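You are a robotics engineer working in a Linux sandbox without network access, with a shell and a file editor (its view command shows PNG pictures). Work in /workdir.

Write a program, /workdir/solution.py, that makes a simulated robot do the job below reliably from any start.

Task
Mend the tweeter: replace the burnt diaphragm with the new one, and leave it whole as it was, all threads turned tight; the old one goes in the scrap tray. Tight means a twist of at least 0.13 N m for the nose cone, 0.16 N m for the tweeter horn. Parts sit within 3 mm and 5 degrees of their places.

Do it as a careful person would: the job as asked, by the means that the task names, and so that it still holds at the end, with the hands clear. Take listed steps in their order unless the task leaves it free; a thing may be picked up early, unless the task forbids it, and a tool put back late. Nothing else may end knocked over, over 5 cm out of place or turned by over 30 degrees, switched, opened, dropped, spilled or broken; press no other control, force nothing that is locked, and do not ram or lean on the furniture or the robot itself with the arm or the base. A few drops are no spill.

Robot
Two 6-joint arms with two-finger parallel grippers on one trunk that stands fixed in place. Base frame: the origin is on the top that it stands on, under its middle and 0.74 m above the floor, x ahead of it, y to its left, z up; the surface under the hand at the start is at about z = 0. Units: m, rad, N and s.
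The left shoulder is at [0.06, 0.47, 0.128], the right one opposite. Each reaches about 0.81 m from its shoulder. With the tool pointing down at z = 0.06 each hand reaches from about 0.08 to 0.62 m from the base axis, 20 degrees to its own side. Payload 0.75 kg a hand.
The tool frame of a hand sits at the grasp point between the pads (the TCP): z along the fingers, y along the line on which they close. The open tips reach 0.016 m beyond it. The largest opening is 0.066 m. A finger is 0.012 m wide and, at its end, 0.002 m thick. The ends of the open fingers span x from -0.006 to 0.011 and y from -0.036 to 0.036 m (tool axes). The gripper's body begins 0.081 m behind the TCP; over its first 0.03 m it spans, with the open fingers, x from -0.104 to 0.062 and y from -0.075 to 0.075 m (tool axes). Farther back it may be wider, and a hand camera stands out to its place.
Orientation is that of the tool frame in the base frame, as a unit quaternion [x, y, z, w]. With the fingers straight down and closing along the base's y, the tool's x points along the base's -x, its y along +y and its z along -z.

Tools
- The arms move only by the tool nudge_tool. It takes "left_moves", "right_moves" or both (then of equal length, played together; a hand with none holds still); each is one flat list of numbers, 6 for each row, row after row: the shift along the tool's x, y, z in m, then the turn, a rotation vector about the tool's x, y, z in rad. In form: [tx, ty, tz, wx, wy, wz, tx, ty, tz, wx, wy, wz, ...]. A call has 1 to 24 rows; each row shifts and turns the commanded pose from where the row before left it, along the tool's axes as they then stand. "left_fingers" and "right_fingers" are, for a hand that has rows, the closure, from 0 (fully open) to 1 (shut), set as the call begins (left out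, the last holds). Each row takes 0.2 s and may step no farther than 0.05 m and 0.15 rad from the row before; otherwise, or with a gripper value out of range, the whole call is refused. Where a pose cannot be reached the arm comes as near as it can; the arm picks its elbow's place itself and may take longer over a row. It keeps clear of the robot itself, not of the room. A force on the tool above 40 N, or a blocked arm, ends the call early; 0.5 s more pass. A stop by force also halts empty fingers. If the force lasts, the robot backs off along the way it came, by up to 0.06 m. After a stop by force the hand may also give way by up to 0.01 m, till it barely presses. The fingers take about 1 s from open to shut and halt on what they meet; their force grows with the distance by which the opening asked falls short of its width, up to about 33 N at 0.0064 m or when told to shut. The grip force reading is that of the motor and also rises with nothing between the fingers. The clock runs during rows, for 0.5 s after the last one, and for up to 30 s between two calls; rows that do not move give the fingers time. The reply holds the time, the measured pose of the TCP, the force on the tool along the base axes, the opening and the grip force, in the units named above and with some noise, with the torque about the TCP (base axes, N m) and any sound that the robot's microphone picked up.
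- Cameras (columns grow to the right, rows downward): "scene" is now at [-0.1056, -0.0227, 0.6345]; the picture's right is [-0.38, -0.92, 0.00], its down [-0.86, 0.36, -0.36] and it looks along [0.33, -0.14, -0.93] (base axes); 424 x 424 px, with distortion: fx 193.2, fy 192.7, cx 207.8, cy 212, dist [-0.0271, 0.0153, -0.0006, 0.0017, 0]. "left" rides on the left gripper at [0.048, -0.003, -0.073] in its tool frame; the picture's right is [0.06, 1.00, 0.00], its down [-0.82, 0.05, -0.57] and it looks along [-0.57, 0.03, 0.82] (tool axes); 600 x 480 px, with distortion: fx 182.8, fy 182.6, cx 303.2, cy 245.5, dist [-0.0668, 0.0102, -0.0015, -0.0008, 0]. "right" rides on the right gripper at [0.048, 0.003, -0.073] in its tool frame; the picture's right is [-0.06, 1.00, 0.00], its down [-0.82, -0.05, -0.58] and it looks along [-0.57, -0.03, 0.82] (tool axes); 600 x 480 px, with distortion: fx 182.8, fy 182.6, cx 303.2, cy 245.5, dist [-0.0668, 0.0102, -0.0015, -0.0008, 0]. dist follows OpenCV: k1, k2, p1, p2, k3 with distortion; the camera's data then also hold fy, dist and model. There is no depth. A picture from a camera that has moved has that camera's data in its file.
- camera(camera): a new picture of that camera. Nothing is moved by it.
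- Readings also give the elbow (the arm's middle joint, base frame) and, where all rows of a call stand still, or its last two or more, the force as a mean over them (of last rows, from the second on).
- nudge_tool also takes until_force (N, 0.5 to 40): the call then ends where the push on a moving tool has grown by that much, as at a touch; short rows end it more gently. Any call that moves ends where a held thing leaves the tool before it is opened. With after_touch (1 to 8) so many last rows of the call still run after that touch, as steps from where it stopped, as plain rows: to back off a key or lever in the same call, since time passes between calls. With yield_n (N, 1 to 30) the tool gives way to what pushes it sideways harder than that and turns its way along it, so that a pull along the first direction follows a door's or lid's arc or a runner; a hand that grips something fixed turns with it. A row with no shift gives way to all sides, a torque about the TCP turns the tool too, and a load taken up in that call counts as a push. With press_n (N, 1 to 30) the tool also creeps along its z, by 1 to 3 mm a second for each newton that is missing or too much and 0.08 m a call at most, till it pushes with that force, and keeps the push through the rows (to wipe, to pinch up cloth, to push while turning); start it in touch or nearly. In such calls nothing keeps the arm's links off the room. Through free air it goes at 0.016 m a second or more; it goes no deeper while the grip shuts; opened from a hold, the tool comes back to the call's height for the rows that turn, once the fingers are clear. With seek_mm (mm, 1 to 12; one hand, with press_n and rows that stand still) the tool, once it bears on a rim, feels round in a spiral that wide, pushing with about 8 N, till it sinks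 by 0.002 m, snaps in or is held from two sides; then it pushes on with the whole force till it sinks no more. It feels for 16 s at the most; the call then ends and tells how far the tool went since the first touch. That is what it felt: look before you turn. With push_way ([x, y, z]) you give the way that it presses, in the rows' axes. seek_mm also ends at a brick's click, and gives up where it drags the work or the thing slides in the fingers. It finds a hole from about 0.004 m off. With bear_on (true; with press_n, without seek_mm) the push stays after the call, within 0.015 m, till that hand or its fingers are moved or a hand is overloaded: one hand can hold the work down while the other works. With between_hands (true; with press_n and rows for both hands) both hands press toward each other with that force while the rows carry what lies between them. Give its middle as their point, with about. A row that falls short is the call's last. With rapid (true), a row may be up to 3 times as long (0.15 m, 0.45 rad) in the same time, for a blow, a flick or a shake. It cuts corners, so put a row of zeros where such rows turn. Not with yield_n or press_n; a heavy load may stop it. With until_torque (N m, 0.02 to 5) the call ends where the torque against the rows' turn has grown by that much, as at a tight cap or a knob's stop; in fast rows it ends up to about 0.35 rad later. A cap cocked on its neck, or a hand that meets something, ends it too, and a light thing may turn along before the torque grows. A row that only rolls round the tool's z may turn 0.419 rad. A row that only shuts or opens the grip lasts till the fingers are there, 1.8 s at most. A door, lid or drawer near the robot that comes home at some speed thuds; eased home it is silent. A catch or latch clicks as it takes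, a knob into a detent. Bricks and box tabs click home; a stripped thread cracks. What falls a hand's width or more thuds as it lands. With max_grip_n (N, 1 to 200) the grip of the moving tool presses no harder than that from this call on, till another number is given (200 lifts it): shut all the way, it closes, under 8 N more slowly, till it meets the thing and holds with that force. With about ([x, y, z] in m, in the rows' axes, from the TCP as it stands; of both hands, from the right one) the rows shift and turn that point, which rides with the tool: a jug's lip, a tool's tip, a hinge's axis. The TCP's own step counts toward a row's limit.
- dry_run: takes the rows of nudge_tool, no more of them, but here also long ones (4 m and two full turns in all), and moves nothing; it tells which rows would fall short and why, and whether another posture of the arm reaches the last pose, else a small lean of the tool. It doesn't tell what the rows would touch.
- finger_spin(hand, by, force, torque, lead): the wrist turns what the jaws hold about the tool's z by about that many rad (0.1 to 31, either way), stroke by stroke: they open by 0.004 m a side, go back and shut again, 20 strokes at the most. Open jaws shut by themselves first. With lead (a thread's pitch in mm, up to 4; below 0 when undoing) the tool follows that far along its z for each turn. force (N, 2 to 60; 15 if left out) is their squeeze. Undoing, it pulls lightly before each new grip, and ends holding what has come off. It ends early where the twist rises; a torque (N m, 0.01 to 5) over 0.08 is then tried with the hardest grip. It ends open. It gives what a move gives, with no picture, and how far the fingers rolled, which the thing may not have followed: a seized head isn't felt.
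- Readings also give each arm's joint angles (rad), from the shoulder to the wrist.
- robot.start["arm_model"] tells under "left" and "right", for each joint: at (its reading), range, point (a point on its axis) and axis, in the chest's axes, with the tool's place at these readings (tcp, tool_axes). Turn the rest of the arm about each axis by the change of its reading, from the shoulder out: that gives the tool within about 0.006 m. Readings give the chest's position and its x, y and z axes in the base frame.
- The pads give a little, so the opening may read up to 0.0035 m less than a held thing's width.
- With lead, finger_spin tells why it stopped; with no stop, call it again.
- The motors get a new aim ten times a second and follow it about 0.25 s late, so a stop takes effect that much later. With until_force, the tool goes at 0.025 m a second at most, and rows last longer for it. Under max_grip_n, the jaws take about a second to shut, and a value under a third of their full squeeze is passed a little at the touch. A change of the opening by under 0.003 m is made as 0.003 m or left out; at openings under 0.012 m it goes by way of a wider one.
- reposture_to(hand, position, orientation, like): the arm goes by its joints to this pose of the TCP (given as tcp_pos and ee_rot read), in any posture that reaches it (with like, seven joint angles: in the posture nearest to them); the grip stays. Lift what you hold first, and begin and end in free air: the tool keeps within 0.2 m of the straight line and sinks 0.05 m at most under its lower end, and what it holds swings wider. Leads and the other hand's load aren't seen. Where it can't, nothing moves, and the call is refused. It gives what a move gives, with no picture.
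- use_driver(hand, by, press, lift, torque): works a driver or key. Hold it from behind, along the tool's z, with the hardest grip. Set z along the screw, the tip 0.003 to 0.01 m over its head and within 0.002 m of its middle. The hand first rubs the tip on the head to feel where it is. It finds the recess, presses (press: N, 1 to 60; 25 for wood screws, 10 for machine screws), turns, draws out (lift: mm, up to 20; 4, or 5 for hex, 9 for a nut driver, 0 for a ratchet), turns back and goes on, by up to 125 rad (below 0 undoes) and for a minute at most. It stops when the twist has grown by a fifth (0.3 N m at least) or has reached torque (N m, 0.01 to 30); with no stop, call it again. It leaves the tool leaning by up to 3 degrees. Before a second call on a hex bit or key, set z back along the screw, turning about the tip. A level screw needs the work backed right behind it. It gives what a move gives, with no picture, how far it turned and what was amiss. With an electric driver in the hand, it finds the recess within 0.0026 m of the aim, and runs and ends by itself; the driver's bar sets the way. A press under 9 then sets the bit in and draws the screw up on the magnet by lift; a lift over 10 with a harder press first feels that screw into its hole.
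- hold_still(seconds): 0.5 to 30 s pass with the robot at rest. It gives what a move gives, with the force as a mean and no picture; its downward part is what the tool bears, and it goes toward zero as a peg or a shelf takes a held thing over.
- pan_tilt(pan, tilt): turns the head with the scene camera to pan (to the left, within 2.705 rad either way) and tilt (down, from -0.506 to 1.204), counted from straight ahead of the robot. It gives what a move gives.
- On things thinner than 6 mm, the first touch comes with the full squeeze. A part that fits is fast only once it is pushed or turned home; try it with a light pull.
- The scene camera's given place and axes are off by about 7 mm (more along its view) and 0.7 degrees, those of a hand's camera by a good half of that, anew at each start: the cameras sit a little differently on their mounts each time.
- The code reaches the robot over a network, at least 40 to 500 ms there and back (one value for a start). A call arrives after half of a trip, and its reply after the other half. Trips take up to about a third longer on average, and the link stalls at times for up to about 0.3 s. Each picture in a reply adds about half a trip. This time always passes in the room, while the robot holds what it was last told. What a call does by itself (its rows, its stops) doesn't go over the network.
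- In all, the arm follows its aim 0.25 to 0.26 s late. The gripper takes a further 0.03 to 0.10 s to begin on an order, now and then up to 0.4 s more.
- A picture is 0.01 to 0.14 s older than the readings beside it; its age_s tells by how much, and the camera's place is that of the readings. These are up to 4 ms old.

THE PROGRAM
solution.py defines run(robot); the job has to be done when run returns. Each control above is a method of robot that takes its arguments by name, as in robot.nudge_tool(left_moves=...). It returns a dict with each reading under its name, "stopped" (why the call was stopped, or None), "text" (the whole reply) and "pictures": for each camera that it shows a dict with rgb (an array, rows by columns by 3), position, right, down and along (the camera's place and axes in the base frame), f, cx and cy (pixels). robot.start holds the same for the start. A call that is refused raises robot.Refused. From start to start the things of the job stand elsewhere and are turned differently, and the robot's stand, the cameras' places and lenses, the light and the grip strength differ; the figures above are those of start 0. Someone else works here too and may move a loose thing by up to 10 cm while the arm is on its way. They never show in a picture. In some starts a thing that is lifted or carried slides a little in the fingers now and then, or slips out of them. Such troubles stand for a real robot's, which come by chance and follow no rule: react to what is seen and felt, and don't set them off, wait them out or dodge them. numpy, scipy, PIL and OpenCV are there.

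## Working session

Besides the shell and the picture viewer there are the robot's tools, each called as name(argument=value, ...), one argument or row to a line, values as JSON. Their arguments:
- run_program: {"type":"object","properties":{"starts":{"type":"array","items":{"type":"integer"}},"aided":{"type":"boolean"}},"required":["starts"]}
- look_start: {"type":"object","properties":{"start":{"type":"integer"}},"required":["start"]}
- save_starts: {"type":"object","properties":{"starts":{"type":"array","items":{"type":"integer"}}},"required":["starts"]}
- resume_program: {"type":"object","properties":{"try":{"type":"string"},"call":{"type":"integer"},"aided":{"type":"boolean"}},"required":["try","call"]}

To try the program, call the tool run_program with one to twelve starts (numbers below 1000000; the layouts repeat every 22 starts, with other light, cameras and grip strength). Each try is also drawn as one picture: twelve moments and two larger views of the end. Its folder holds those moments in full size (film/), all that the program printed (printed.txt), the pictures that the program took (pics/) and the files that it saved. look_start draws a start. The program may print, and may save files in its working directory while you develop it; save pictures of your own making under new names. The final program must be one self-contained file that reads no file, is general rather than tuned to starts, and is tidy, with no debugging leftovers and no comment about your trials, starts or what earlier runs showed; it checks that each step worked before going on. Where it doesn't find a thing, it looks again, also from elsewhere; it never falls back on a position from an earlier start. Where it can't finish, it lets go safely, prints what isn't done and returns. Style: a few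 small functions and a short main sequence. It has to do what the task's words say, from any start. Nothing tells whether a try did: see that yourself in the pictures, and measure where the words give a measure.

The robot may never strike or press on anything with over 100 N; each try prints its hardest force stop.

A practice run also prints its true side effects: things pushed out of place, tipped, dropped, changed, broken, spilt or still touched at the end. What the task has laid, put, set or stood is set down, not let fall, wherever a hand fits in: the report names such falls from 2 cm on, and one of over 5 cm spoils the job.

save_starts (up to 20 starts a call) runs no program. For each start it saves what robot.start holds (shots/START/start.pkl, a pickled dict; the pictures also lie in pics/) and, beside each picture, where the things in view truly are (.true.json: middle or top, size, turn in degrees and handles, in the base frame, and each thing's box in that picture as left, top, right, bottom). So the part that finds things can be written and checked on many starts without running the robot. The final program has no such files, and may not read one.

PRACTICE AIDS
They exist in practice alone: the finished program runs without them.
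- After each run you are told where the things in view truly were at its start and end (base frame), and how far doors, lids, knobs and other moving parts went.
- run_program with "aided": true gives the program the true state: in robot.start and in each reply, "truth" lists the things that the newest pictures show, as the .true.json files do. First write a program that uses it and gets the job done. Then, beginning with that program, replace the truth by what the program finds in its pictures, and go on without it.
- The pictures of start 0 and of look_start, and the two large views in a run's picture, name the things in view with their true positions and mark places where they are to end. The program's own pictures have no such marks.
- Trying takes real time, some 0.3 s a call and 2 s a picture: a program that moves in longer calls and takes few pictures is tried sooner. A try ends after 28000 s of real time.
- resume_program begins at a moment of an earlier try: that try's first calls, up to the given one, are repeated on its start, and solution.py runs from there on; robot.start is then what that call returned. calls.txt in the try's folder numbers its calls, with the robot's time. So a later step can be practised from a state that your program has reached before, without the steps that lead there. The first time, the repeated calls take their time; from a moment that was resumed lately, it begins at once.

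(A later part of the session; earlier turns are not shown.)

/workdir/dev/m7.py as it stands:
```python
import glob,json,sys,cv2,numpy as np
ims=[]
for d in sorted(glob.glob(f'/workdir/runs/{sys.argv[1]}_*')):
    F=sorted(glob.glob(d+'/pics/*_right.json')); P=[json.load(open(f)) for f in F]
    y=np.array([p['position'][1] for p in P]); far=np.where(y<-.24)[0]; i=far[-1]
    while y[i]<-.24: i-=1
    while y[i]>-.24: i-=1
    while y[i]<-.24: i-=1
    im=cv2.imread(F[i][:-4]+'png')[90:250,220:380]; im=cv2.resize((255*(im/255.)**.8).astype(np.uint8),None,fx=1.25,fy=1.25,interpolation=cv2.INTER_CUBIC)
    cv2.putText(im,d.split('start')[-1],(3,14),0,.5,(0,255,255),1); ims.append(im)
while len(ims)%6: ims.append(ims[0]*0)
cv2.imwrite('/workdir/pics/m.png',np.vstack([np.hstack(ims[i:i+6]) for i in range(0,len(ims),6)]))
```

View /workdir/pics/m.png

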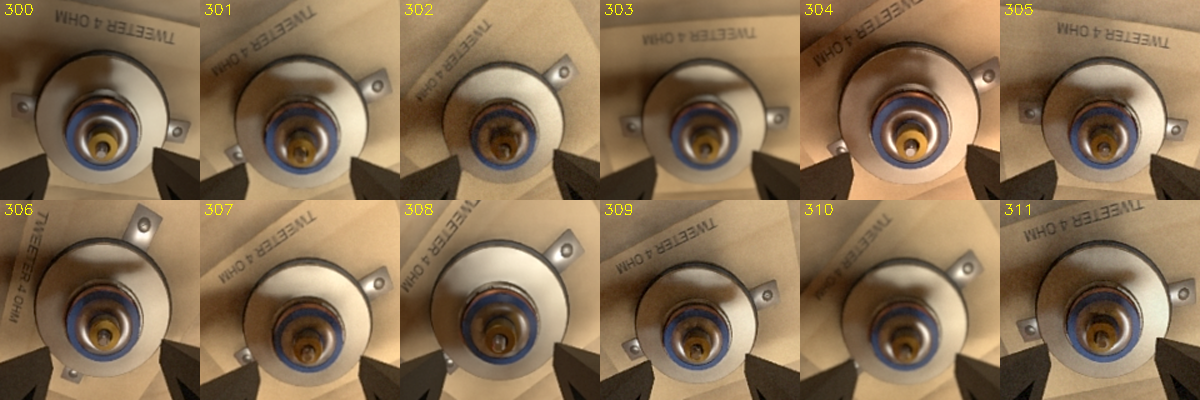

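run_program(
  starts=[312,313,314,315,316,317,318,319,320,321],
  aided=false,
)

```text
start 312: the program ran to its end; ended at 1012 s after 414 calls; force stops 0; side effects: none; picture: runs/035_start312/film.png
truly, at the start (base frame, m): tweeter magnet middle [0.15, -0.012, 0.037], turned -115.0 degrees; new diaphragm middle [0.177, 0.165, 0.016], turned 24.0 degrees; nose cone middle [0.15, -0.012, 0.082], turned -115.0 degrees; tweeter horn middle [0.15, -0.012, 0.067], turned -115.0 degrees; burnt diaphragm middle [0.15, -0.012, 0.047], turned -115.0 degrees; scrap top [0.16, -0.193, 0.004], turned -89.0 degrees; tweeter leaflet middle [0.391, -0.008, 0.133], turned -90.0 degrees; scrap tray middle [0.16, -0.193, 0.014], turned -89.0 degrees; peg board middle [0.102, 0.25, 0.008], turned -90.0 degrees
truly, at the end (base frame, m): tweeter magnet middle [0.145, -0.016, 0.037], turned -113.0 degrees; new diaphragm middle [0.145, -0.016, 0.047], turned -22.0 degrees; nose cone middle [0.145, -0.016, 0.082], turned -51.0 degrees; tweeter horn middle [0.145, -0.016, 0.067], turned 104.0 degrees; burnt diaphragm middle [0.162, -0.19, 0.012], turned -158.0 degrees; scrap top [0.16, -0.193, 0.004], turned -89.0 degrees; blue t-shirt middle [0.367, 0.528, 0.044], its own corners (two of the hem, then the upper outer ends) [[0.359, 0.622, 0.003], [0.386, 0.518, 0.002], [0.239, 0.609, 0.012], [0.427, 0.597, 0.001]], the middle of its top edge [0.336, 0.418, 0.005], 12% lying open; scrap tray middle [0.16, -0.193, 0.014], turned -89.0 degrees; peg board middle [0.102, 0.25, 0.008], turned -90.0 degrees
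The tweeter is mended.

start 313: the program ran to its end; ended at 974 s after 419 calls; force stops 0; side effects: none; picture: runs/035_start313/film.png
truly, at the start (base frame, m): tweeter magnet middle [0.203, 0.024, 0.037], turned -83.0 degrees; new diaphragm middle [0.145, 0.167, 0.016], turned -131.0 degrees; nose cone middle [0.203, 0.024, 0.082], turned -83.0 degrees; tweeter horn middle [0.203, 0.024, 0.067], turned -83.0 degrees; burnt diaphragm middle [0.203, 0.024, 0.047], turned -83.0 degrees; scrap top [0.201, -0.264, 0.004], turned -74.0 degrees; tweeter leaflet middle [0.394, 0.043, 0.133], turned -89.0 degrees; scrap tray middle [0.201, -0.264, 0.014], turned -74.0 degrees; peg board middle [0.147, 0.253, 0.008], turned -74.0 degrees; blue t-shirt middle [0.367, 0.528, 0.044], its own corners (two of the hem, then the upper outer ends) [[0.359, 0.622, 0.003], [0.386, 0.518, 0.002], [0.239, 0.609, 0.012], [0.427, 0.597, 0.001]], the middle of its top edge [0.336, 0.418, 0.005], 12% lying open
truly, at the end (base frame, m): tweeter magnet middle [0.194, 0.012, 0.037], turned -86.0 degrees; new diaphragm middle [0.194, 0.012, 0.047], turned -176.0 degrees; brass bush middle [0.194, 0.013, 0.06], turned -175.0 degrees; nose cone middle [0.194, 0.012, 0.082], turned -7.0 degrees; tweeter horn middle [0.194, 0.012, 0.067], turned 169.0 degrees; burnt diaphragm middle [0.199, -0.265, 0.012], turned -32.0 degrees; scrap top [0.201, -0.264, 0.004], turned -74.0 degrees; blue t-shirt middle [0.367, 0.528, 0.044], its own corners (two of the hem, then the upper outer ends) [[0.359, 0.622, 0.003], [0.386, 0.518, 0.002], [0.239, 0.609, 0.012], [0.427, 0.597, 0.001]], the middle of its top edge [0.336, 0.418, 0.005], 12% lying open; scrap tray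 middle [0.201, -0.264, 0.014], turned -74.0 degrees; peg board middle [0.147, 0.253, 0.008], turned -74.0 degrees; tweeter leaflet middle [0.394, 0.043, 0.133], turned -89.0 degrees
The tweeter is mended.

start 314: the program ran to its end; ended at 992 s after 412 calls; force stops 0; side effects: none; picture: runs/035_start314/film.png
truly, at the start (base frame, m): tweeter magnet middle [0.162, -0.026, 0.037], turned -60.0 degrees; new diaphragm middle [0.144, 0.213, 0.016], turned 18.0 degrees; nose cone middle [0.162, -0.026, 0.082], turned -60.0 degrees; tweeter horn middle [0.162, -0.026, 0.067], turned -60.0 degrees; scrap top [0.139, -0.251, 0.004], turned -79.0 degrees; tweeter leaflet middle [0.403, 0.022, 0.133], turned -93.0 degrees; scrap tray middle [0.139, -0.251, 0.014], turned -79.0 degrees; peg board middle [0.155, 0.259, 0.008], turned -110.0 degrees
truly, at the end (base frame, m): tweeter magnet middle [0.154, -0.044, 0.037], turned -61.0 degrees; new diaphragm middle [0.154, -0.044, 0.047], turned -56.0 degrees; nose cone middle [0.154, -0.044, 0.082], turned 16.0 degrees; tweeter horn middle [0.154, -0.044, 0.067], turned 134.0 degrees; burnt diaphragm middle [0.14, -0.252, 0.012], turned 26.0 degrees; scrap top [0.139, -0.25, 0.004], turned -79.0 degrees; blue t-shirt middle [0.367, 0.528, 0.044], its own corners (two of the hem, then the upper outer ends) [[0.359, 0.622, 0.003], [0.386, 0.518, 0.002], [0.239, 0.609, 0.012], [0.427, 0.597, 0.001]], the middle of its top edge [0.336, 0.418, 0.005], 12% lying open; peg board middle [0.155, 0.259, 0.008], turned -110.0 degrees; scrap tray middle [0.139, -0.25, 0.014], turned -79.0 degrees
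The tweeter is mended.

start 315: the program ran to its end; ended at 998 s after 410 calls; force stops 0; side effects: none; picture: runs/035_start315/film.png
truly, at the start (base frame, m): tweeter magnet middle [0.152, -0.129, 0.037], turned -82.0 degrees; new diaphragm middle [0.104, 0.121, 0.016], turned -163.0 degrees; nose cone middle [0.152, -0.129, 0.082], turned -82.0 degrees; tweeter horn middle [0.152, -0.129, 0.067], turned -82.0 degrees; scrap top [0.115, -0.304, 0.004], turned -94.0 degrees; blue t-shirt middle [0.368, 0.428, 0.044], its own corners (two of the hem, then the upper outer ends) [[0.36, 0.522, 0.003], [0.386, 0.418, 0.002], [0.239, 0.509, 0.012], [0.427, 0.497, 0.001]], the middle of its top edge [0.336, 0.318, 0.005], 12% lying open; tweeter leaflet middle [0.392, -0.12, 0.133], turned -97.0 degrees; scrap tray middle [0.115, -0.304, 0.014], turned -94.0 degrees
truly, at the end (base frame, m): tweeter magnet middle [0.146, -0.151, 0.037], turned -92.0 degrees; new diaphragm middle [0.146, -0.15, 0.047], turned 90.0 degrees; brass bush middle [0.146, -0.151, 0.06], turned 8.0 degrees; nose cone middle [0.146, -0.151, 0.082], turned 160.0 degrees; tweeter horn middle [0.146, -0.151, 0.067], turned 135.0 degrees; burnt diaphragm middle [0.114, -0.304, 0.012], turned 37.0 degrees; scrap top [0.115, -0.304, 0.004], turned -94.0 degrees; blue t-shirt middle [0.368, 0.428, 0.044], its own corners (two of the hem, then the upper outer ends) [[0.36, 0.522, 0.003], [0.386, 0.418, 0.002], [0.239, 0.509, 0.012], [0.427, 0.497, 0.001]], the middle of its top edge [0.336, 0.318, 0.005], 12% lying open; scrap tray middle [0.115, -0.304, 0.014], turned -94.0 degrees; tweeter leaflet middle [0.392, -0.12, 0.133], turned -97.0 degrees; peg board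 middle [0.103, 0.167, 0.008], turned -89.0 degrees
The tweeter is mended.

start 316: the program ran to its end; ended at 877 s after 404 calls; force stops 0; side effects: none; picture: runs/035_start316/film.png
truly, at the start (base frame, m): tweeter magnet middle [0.156, -0.004, 0.037], turned -54.0 degrees; new diaphragm middle [0.095, 0.162, 0.014], turned -38.0 degrees; nose cone middle [0.156, -0.004, 0.082], turned -54.0 degrees; tweeter horn middle [0.156, -0.004, 0.067], turned -54.0 degrees; scrap top [0.169, -0.228, 0.004], turned -110.0 degrees; tweeter leaflet middle [0.393, 0.045, 0.133], turned -91.0 degrees; scrap tray middle [0.169, -0.228, 0.014], turned -110.0 degrees; peg board middle [0.162, 0.252, 0.008], turned -104.0 degrees
truly, at the end (base frame, m): tweeter magnet middle [0.161, -0.031, 0.037], turned -61.0 degrees; new diaphragm middle [0.16, -0.031, 0.047], turned -116.0 degrees; brass bush middle [0.161, -0.03, 0.06], turned 25.0 degrees; nose cone middle [0.161, -0.031, 0.082], turned -84.0 degrees; tweeter horn middle [0.161, -0.031, 0.067], turned 165.0 degrees; burnt diaphragm middle [0.165, -0.227, 0.012], turned 21.0 degrees; scrap top [0.169, -0.228, 0.004], turned -110.0 degrees; blue t-shirt middle [0.367, 0.528, 0.044], its own corners (two of the hem, then the upper outer ends) [[0.359, 0.622, 0.003], [0.386, 0.518, 0.002], [0.239, 0.609, 0.012], [0.427, 0.597, 0.001]], the middle of its top edge [0.336, 0.418, 0.005], 12% lying open; peg board middle [0.162, 0.252, 0.008], turned -104.0 degrees; scrap tray middle [0.169, -0.228, 0.014], turned -110.0 degrees; tweeter leaflet middle [0.393, 0.045, 0.133], turned -91.0 degrees
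The tweeter is mended.

start 317: the program ran to its end; ended at 966 s after 391 calls; force stops 0; side effects: none; picture: runs/035_start317/film.png
truly, at the start (base frame, m): tweeter magnet middle [0.157, -0.09, 0.037], turned -126.0 degrees; new diaphragm middle [0.102, 0.172, 0.016], turned -159.0 degrees; nose cone middle [0.157, -0.09, 0.082], turned -126.0 degrees; tweeter horn middle [0.157, -0.09, 0.067], turned -126.0 degrees; scrap top [0.123, -0.29, 0.004], turned -115.0 degrees; blue t-shirt middle [0.367, 0.428, 0.044], its own corners (two of the hem, then the upper outer ends) [[0.359, 0.522, 0.003], [0.386, 0.418, 0.002], [0.239, 0.509, 0.012], [0.427, 0.497, 0.001]], the middle of its top edge [0.336, 0.318, 0.005], 12% lying open; tweeter leaflet middle [0.403, -0.141, 0.133], turned -88.0 degrees; scrap tray middle [0.123, -0.29, 0.014], turned -115.0 degrees
truly, at the end (base frame, m): tweeter magnet middle [0.155, -0.103, 0.037], turned -129.0 degrees; new diaphragm middle [0.155, -0.104, 0.047], turned 102.0 degrees; brass bush middle [0.155, -0.103, 0.06], turned 117.0 degrees; nose cone middle [0.155, -0.103, 0.082], turned -41.0 degrees; tweeter horn middle [0.155, -0.103, 0.067], turned 95.0 degrees; burnt diaphragm middle [0.117, -0.309, 0.012], turned -36.0 degrees; scrap top [0.123, -0.29, 0.004], turned -115.0 degrees; blue t-shirt middle [0.367, 0.428, 0.044], its own corners (two of the hem, then the upper outer ends) [[0.359, 0.522, 0.003], [0.386, 0.418, 0.002], [0.239, 0.509, 0.012], [0.427, 0.497, 0.001]], the middle of its top edge [0.336, 0.318, 0.005], 12% lying open; scrap tray middle [0.123, -0.29, 0.014], turned -115.0 degrees; tweeter leaflet middle [0.403, -0.141, 0.133], turned -88.0 degrees;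 peg board middle [0.158, 0.199, 0.008], turned -57.0 degrees
The tweeter is mended.

start 318: the program ran to its end; ended at 940 s after 406 calls; force stops 0; side effects: none; picture: runs/035_start318/film.png
truly, at the start (base frame, m): tweeter magnet middle [0.16, 0.009, 0.037], turned -116.0 degrees; new diaphragm middle [0.173, 0.23, 0.016], turned 23.0 degrees; nose cone middle [0.16, 0.009, 0.082], turned -116.0 degrees; tweeter horn middle [0.16, 0.009, 0.067], turned -116.0 degrees; scrap top [0.175, -0.236, 0.004], turned -63.0 degrees; tweeter leaflet middle [0.404, -0.069, 0.133], turned -91.0 degrees; scrap tray middle [0.175, -0.236, 0.014], turned -63.0 degrees; peg board middle [0.161, 0.269, 0.008], turned -120.0 degrees; blue t-shirt middle [0.368, 0.528, 0.044], its own corners (two of the hem, then the upper outer ends) [[0.36, 0.622, 0.003], [0.386, 0.518, 0.002], [0.239, 0.609, 0.012], [0.427, 0.597, 0.001]], the middle of its top edge [0.336, 0.418, 0.005], 12% lying open
truly, at the end (base frame, m): tweeter magnet middle [0.156, 0.004, 0.037], turned -118.0 degrees; new diaphragm middle [0.156, 0.004, 0.047], turned 85.0 degrees; nose cone middle [0.156, 0.004, 0.082], turned -39.0 degrees; tweeter horn middle [0.156, 0.004, 0.067], turned 97.0 degrees; burnt diaphragm middle [0.174, -0.239, 0.012], turned -49.0 degrees; scrap top [0.175, -0.236, 0.004], turned -62.0 degrees; blue t-shirt middle [0.368, 0.528, 0.044], its own corners (two of the hem, then the upper outer ends) [[0.36, 0.622, 0.003], [0.386, 0.518, 0.002], [0.239, 0.609, 0.012], [0.427, 0.597, 0.001]], the middle of its top edge [0.336, 0.418, 0.005], 12% lying open; peg board middle [0.161, 0.269, 0.008], turned -120.0 degrees; scrap tray middle [0.175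, -0.236, 0.014], turned -62.0 degrees; tweeter leaflet middle [0.404, -0.069, 0.133], turned -91.0 degrees
The tweeter is mended.

start 319: the program ran to its end; ended at 1080 s after 430 calls; force stops 0; side effects: none; picture: runs/035_start319/film.png
truly, at the start (base frame, m): tweeter magnet middle [0.222, -0.039, 0.037], turned -91.0 degrees; new diaphragm middle [0.104, 0.151, 0.013], turned 0.0 degrees; brass bush middle [0.222, -0.039, 0.06], turned -91.0 degrees; nose cone middle [0.222, -0.039, 0.082], turned -91.0 degrees; tweeter horn middle [0.222, -0.039, 0.067], turned -91.0 degrees; burnt diaphragm middle [0.222, -0.039, 0.047], turned -91.0 degrees; scrap top [0.128, -0.205, 0.004], turned -94.0 degrees; tweeter leaflet middle [0.405, 0.062, 0.133], turned -90.0 degrees; scrap tray middle [0.128, -0.205, 0.014], turned -94.0 degrees; peg board middle [0.189, 0.236, 0.008], turned -86.0 degrees
truly, at the end (base frame, m): tweeter magnet middle [0.218, -0.054, 0.037], turned -99.0 degrees; new diaphragm middle [0.218, -0.054, 0.047], turned -69.0 degrees; nose cone middle [0.218, -0.054, 0.082], turned -8.0 degrees; tweeter horn middle [0.218, -0.054, 0.067], turned -26.0 degrees; burnt diaphragm middle [0.128, -0.206, 0.012], turned -137.0 degrees; scrap top [0.128, -0.205, 0.004], turned -94.0 degrees; blue t-shirt middle [0.367, 0.528, 0.044], its own corners (two of the hem, then the upper outer ends) [[0.359, 0.622, 0.003], [0.386, 0.518, 0.002], [0.239, 0.609, 0.012], [0.427, 0.597, 0.001]], the middle of its top edge [0.336, 0.418, 0.005], 12% lying open; peg board middle [0.189, 0.236, 0.008], turned -86.0 degrees; scrap tray middle [0.128, -0.205, 0.014], turned -94.0 degrees; tweeter leaflet middle [0.419, 0.074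, 0.133], turned -87.0 degrees
The tweeter is mended.

start 320: the program ran to its end; ended at 915 s after 399 calls; force stops 0; side effects: none; picture: runs/035_start320/film.png
truly, at the start (base frame, m): tweeter magnet middle [0.227, -0.036, 0.037], turned -89.0 degrees; new diaphragm middle [0.11, 0.165, 0.016], turned -104.0 degrees; brass bush middle [0.227, -0.036, 0.06], turned -89.0 degrees; nose cone middle [0.227, -0.036, 0.082], turned -89.0 degrees; tweeter horn middle [0.227, -0.036, 0.067], turned -89.0 degrees; burnt diaphragm middle [0.227, -0.036, 0.047], turned -89.0 degrees; scrap top [0.193, -0.241, 0.004], turned -90.0 degrees; tweeter leaflet middle [0.406, 0.006, 0.133], turned -90.0 degrees; scrap tray middle [0.193, -0.241, 0.014], turned -90.0 degrees; peg board middle [0.136, 0.219, 0.008], turned -104.0 degrees; blue t-shirt middle [0.367, 0.478, 0.044], its own corners (two of the hem, then the upper outer ends) [[0.359, 0.572, 0.003], [0.386, 0.468, 0.002], [0.239, 0.559, 0.012], [0.427, 0.547, 0.001]], the middle of its top edge [0.336, 0.368, 0.005], 12% lying open
truly, at the end (base frame, m): tweeter magnet middle [0.216, -0.045, 0.037], turned -85.0 degrees; new diaphragm middle [0.216, -0.046, 0.047], turned -172.0 degrees; brass bush middle [0.216, -0.044, 0.06], turned -169.0 degrees; nose cone middle [0.216, -0.045, 0.082], turned -8.0 degrees; tweeter horn middle [0.216, -0.045, 0.067], turned 120.0 degrees; burnt diaphragm middle [0.195, -0.244, 0.012], turned -15.0 degrees; scrap top [0.193, -0.241, 0.004], turned -90.0 degrees; blue t-shirt middle [0.367, 0.478, 0.044], its own corners (two of the hem, then the upper outer ends) [[0.359, 0.572, 0.003], [0.386, 0.468, 0.002], [0.239, 0.559, 0.012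], [0.427, 0.547, 0.001]], the middle of its top edge [0.336, 0.368, 0.005], 12% lying open; scrap tray middle [0.193, -0.241, 0.014], turned -90.0 degrees; peg board middle [0.139, 0.216, 0.008], turned -104.0 degrees
The tweeter is mended.

start 321: the program ran to its end; ended at 1022 s after 411 calls; force stops 0; side effects: none; picture: runs/035_start321/film.png
truly, at the start (base frame, m): tweeter magnet middle [0.16, -0.053, 0.037], turned -82.0 degrees; new diaphragm middle [0.103, 0.13, 0.016], turned -36.0 degrees; brass bush middle [0.16, -0.053, 0.06], turned -82.0 degrees; nose cone middle [0.16, -0.053, 0.082], turned -82.0 degrees; tweeter horn middle [0.16, -0.053, 0.067], turned -82.0 degrees; burnt diaphragm middle [0.16, -0.053, 0.047], turned -82.0 degrees; scrap top [0.193, -0.274, 0.004], turned -112.0 degrees; tweeter leaflet middle [0.399, -0.068, 0.133], turned -91.0 degrees; peg board middle [0.161, 0.192, 0.008], turned -67.0 degrees; scrap tray middle [0.193, -0.274, 0.014], turned -112.0 degrees; blue t-shirt middle [0.367, 0.428, 0.044], its own corners (two of the hem, then the upper outer ends) [[0.359, 0.522, 0.003], [0.386, 0.418, 0.002], [0.239, 0.509, 0.012], [0.427, 0.497, 0.001]], the middle of its top edge [0.336, 0.318, 0.005], 12% lying open
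truly, at the end (base frame, m): tweeter magnet middle [0.154, -0.063, 0.037], turned -82.0 degrees; new diaphragm middle [0.154, -0.063, 0.047], turned -110.0 degrees; nose cone middle [0.154, -0.063, 0.082], turned 175.0 degrees; tweeter horn middle [0.154, -0.063, 0.067], turned 135.0 degrees; burnt diaphragm middle [0.192, -0.275, 0.012], turned -3.0 degrees; scrap top [0.193, -0.274, 0.004], turned -112.0 degrees; blue t-shirt middle [0.367, 0.428, 0.044], its own corners (two of the hem, then the upper outer ends) [[0.359, 0.522, 0.003], [0.386, 0.418, 0.002], [0.239, 0.509, 0.012], [0.427, 0.497, 0.001]], the middle of its top edge [0.336, 0.318, 0.005], 12% lying open; scrap tray middle [0.193, -0.274, 0.014], turned -112.0 degrees; peg board middle [0.161, 0.192, 0.008], turned -67.0 degrees; tweeter leaflet middle [0.399, -0.068, 0.133], turned -91.0 degrees
The tweeter is mended.
```

```bash
cd /workdir; python3 dev/m7.py 035; cmp solution.py runs/035_start321/solution.py && cmp solution.py runs/034_start300/solution.py && echo same; grep -n -i "truth\|open(['\"]\|pickle\|start [0-9]\|run 0" solution.py; grep -n "print(" solution.py; wc -l solution.py
```

```text
same
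959:            print(f'Trouble with the {part.name}: {trouble}.')
1000:        print(f'Stopped: {trouble}.')
1001:    print('Not done: ' + ', '.join(to_do) + '.' if to_do else 'The tweeter is mended.')
1004 solution.py
```

View /workdir/pics/m.png

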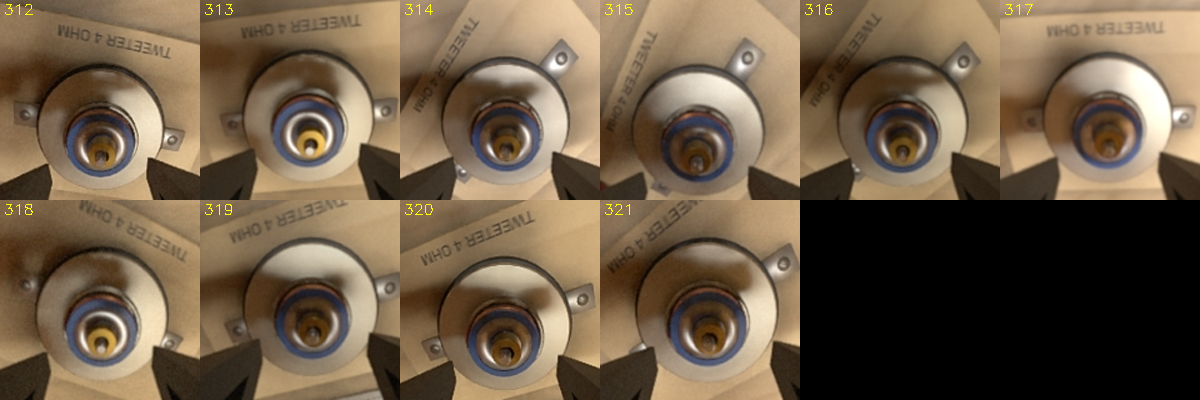

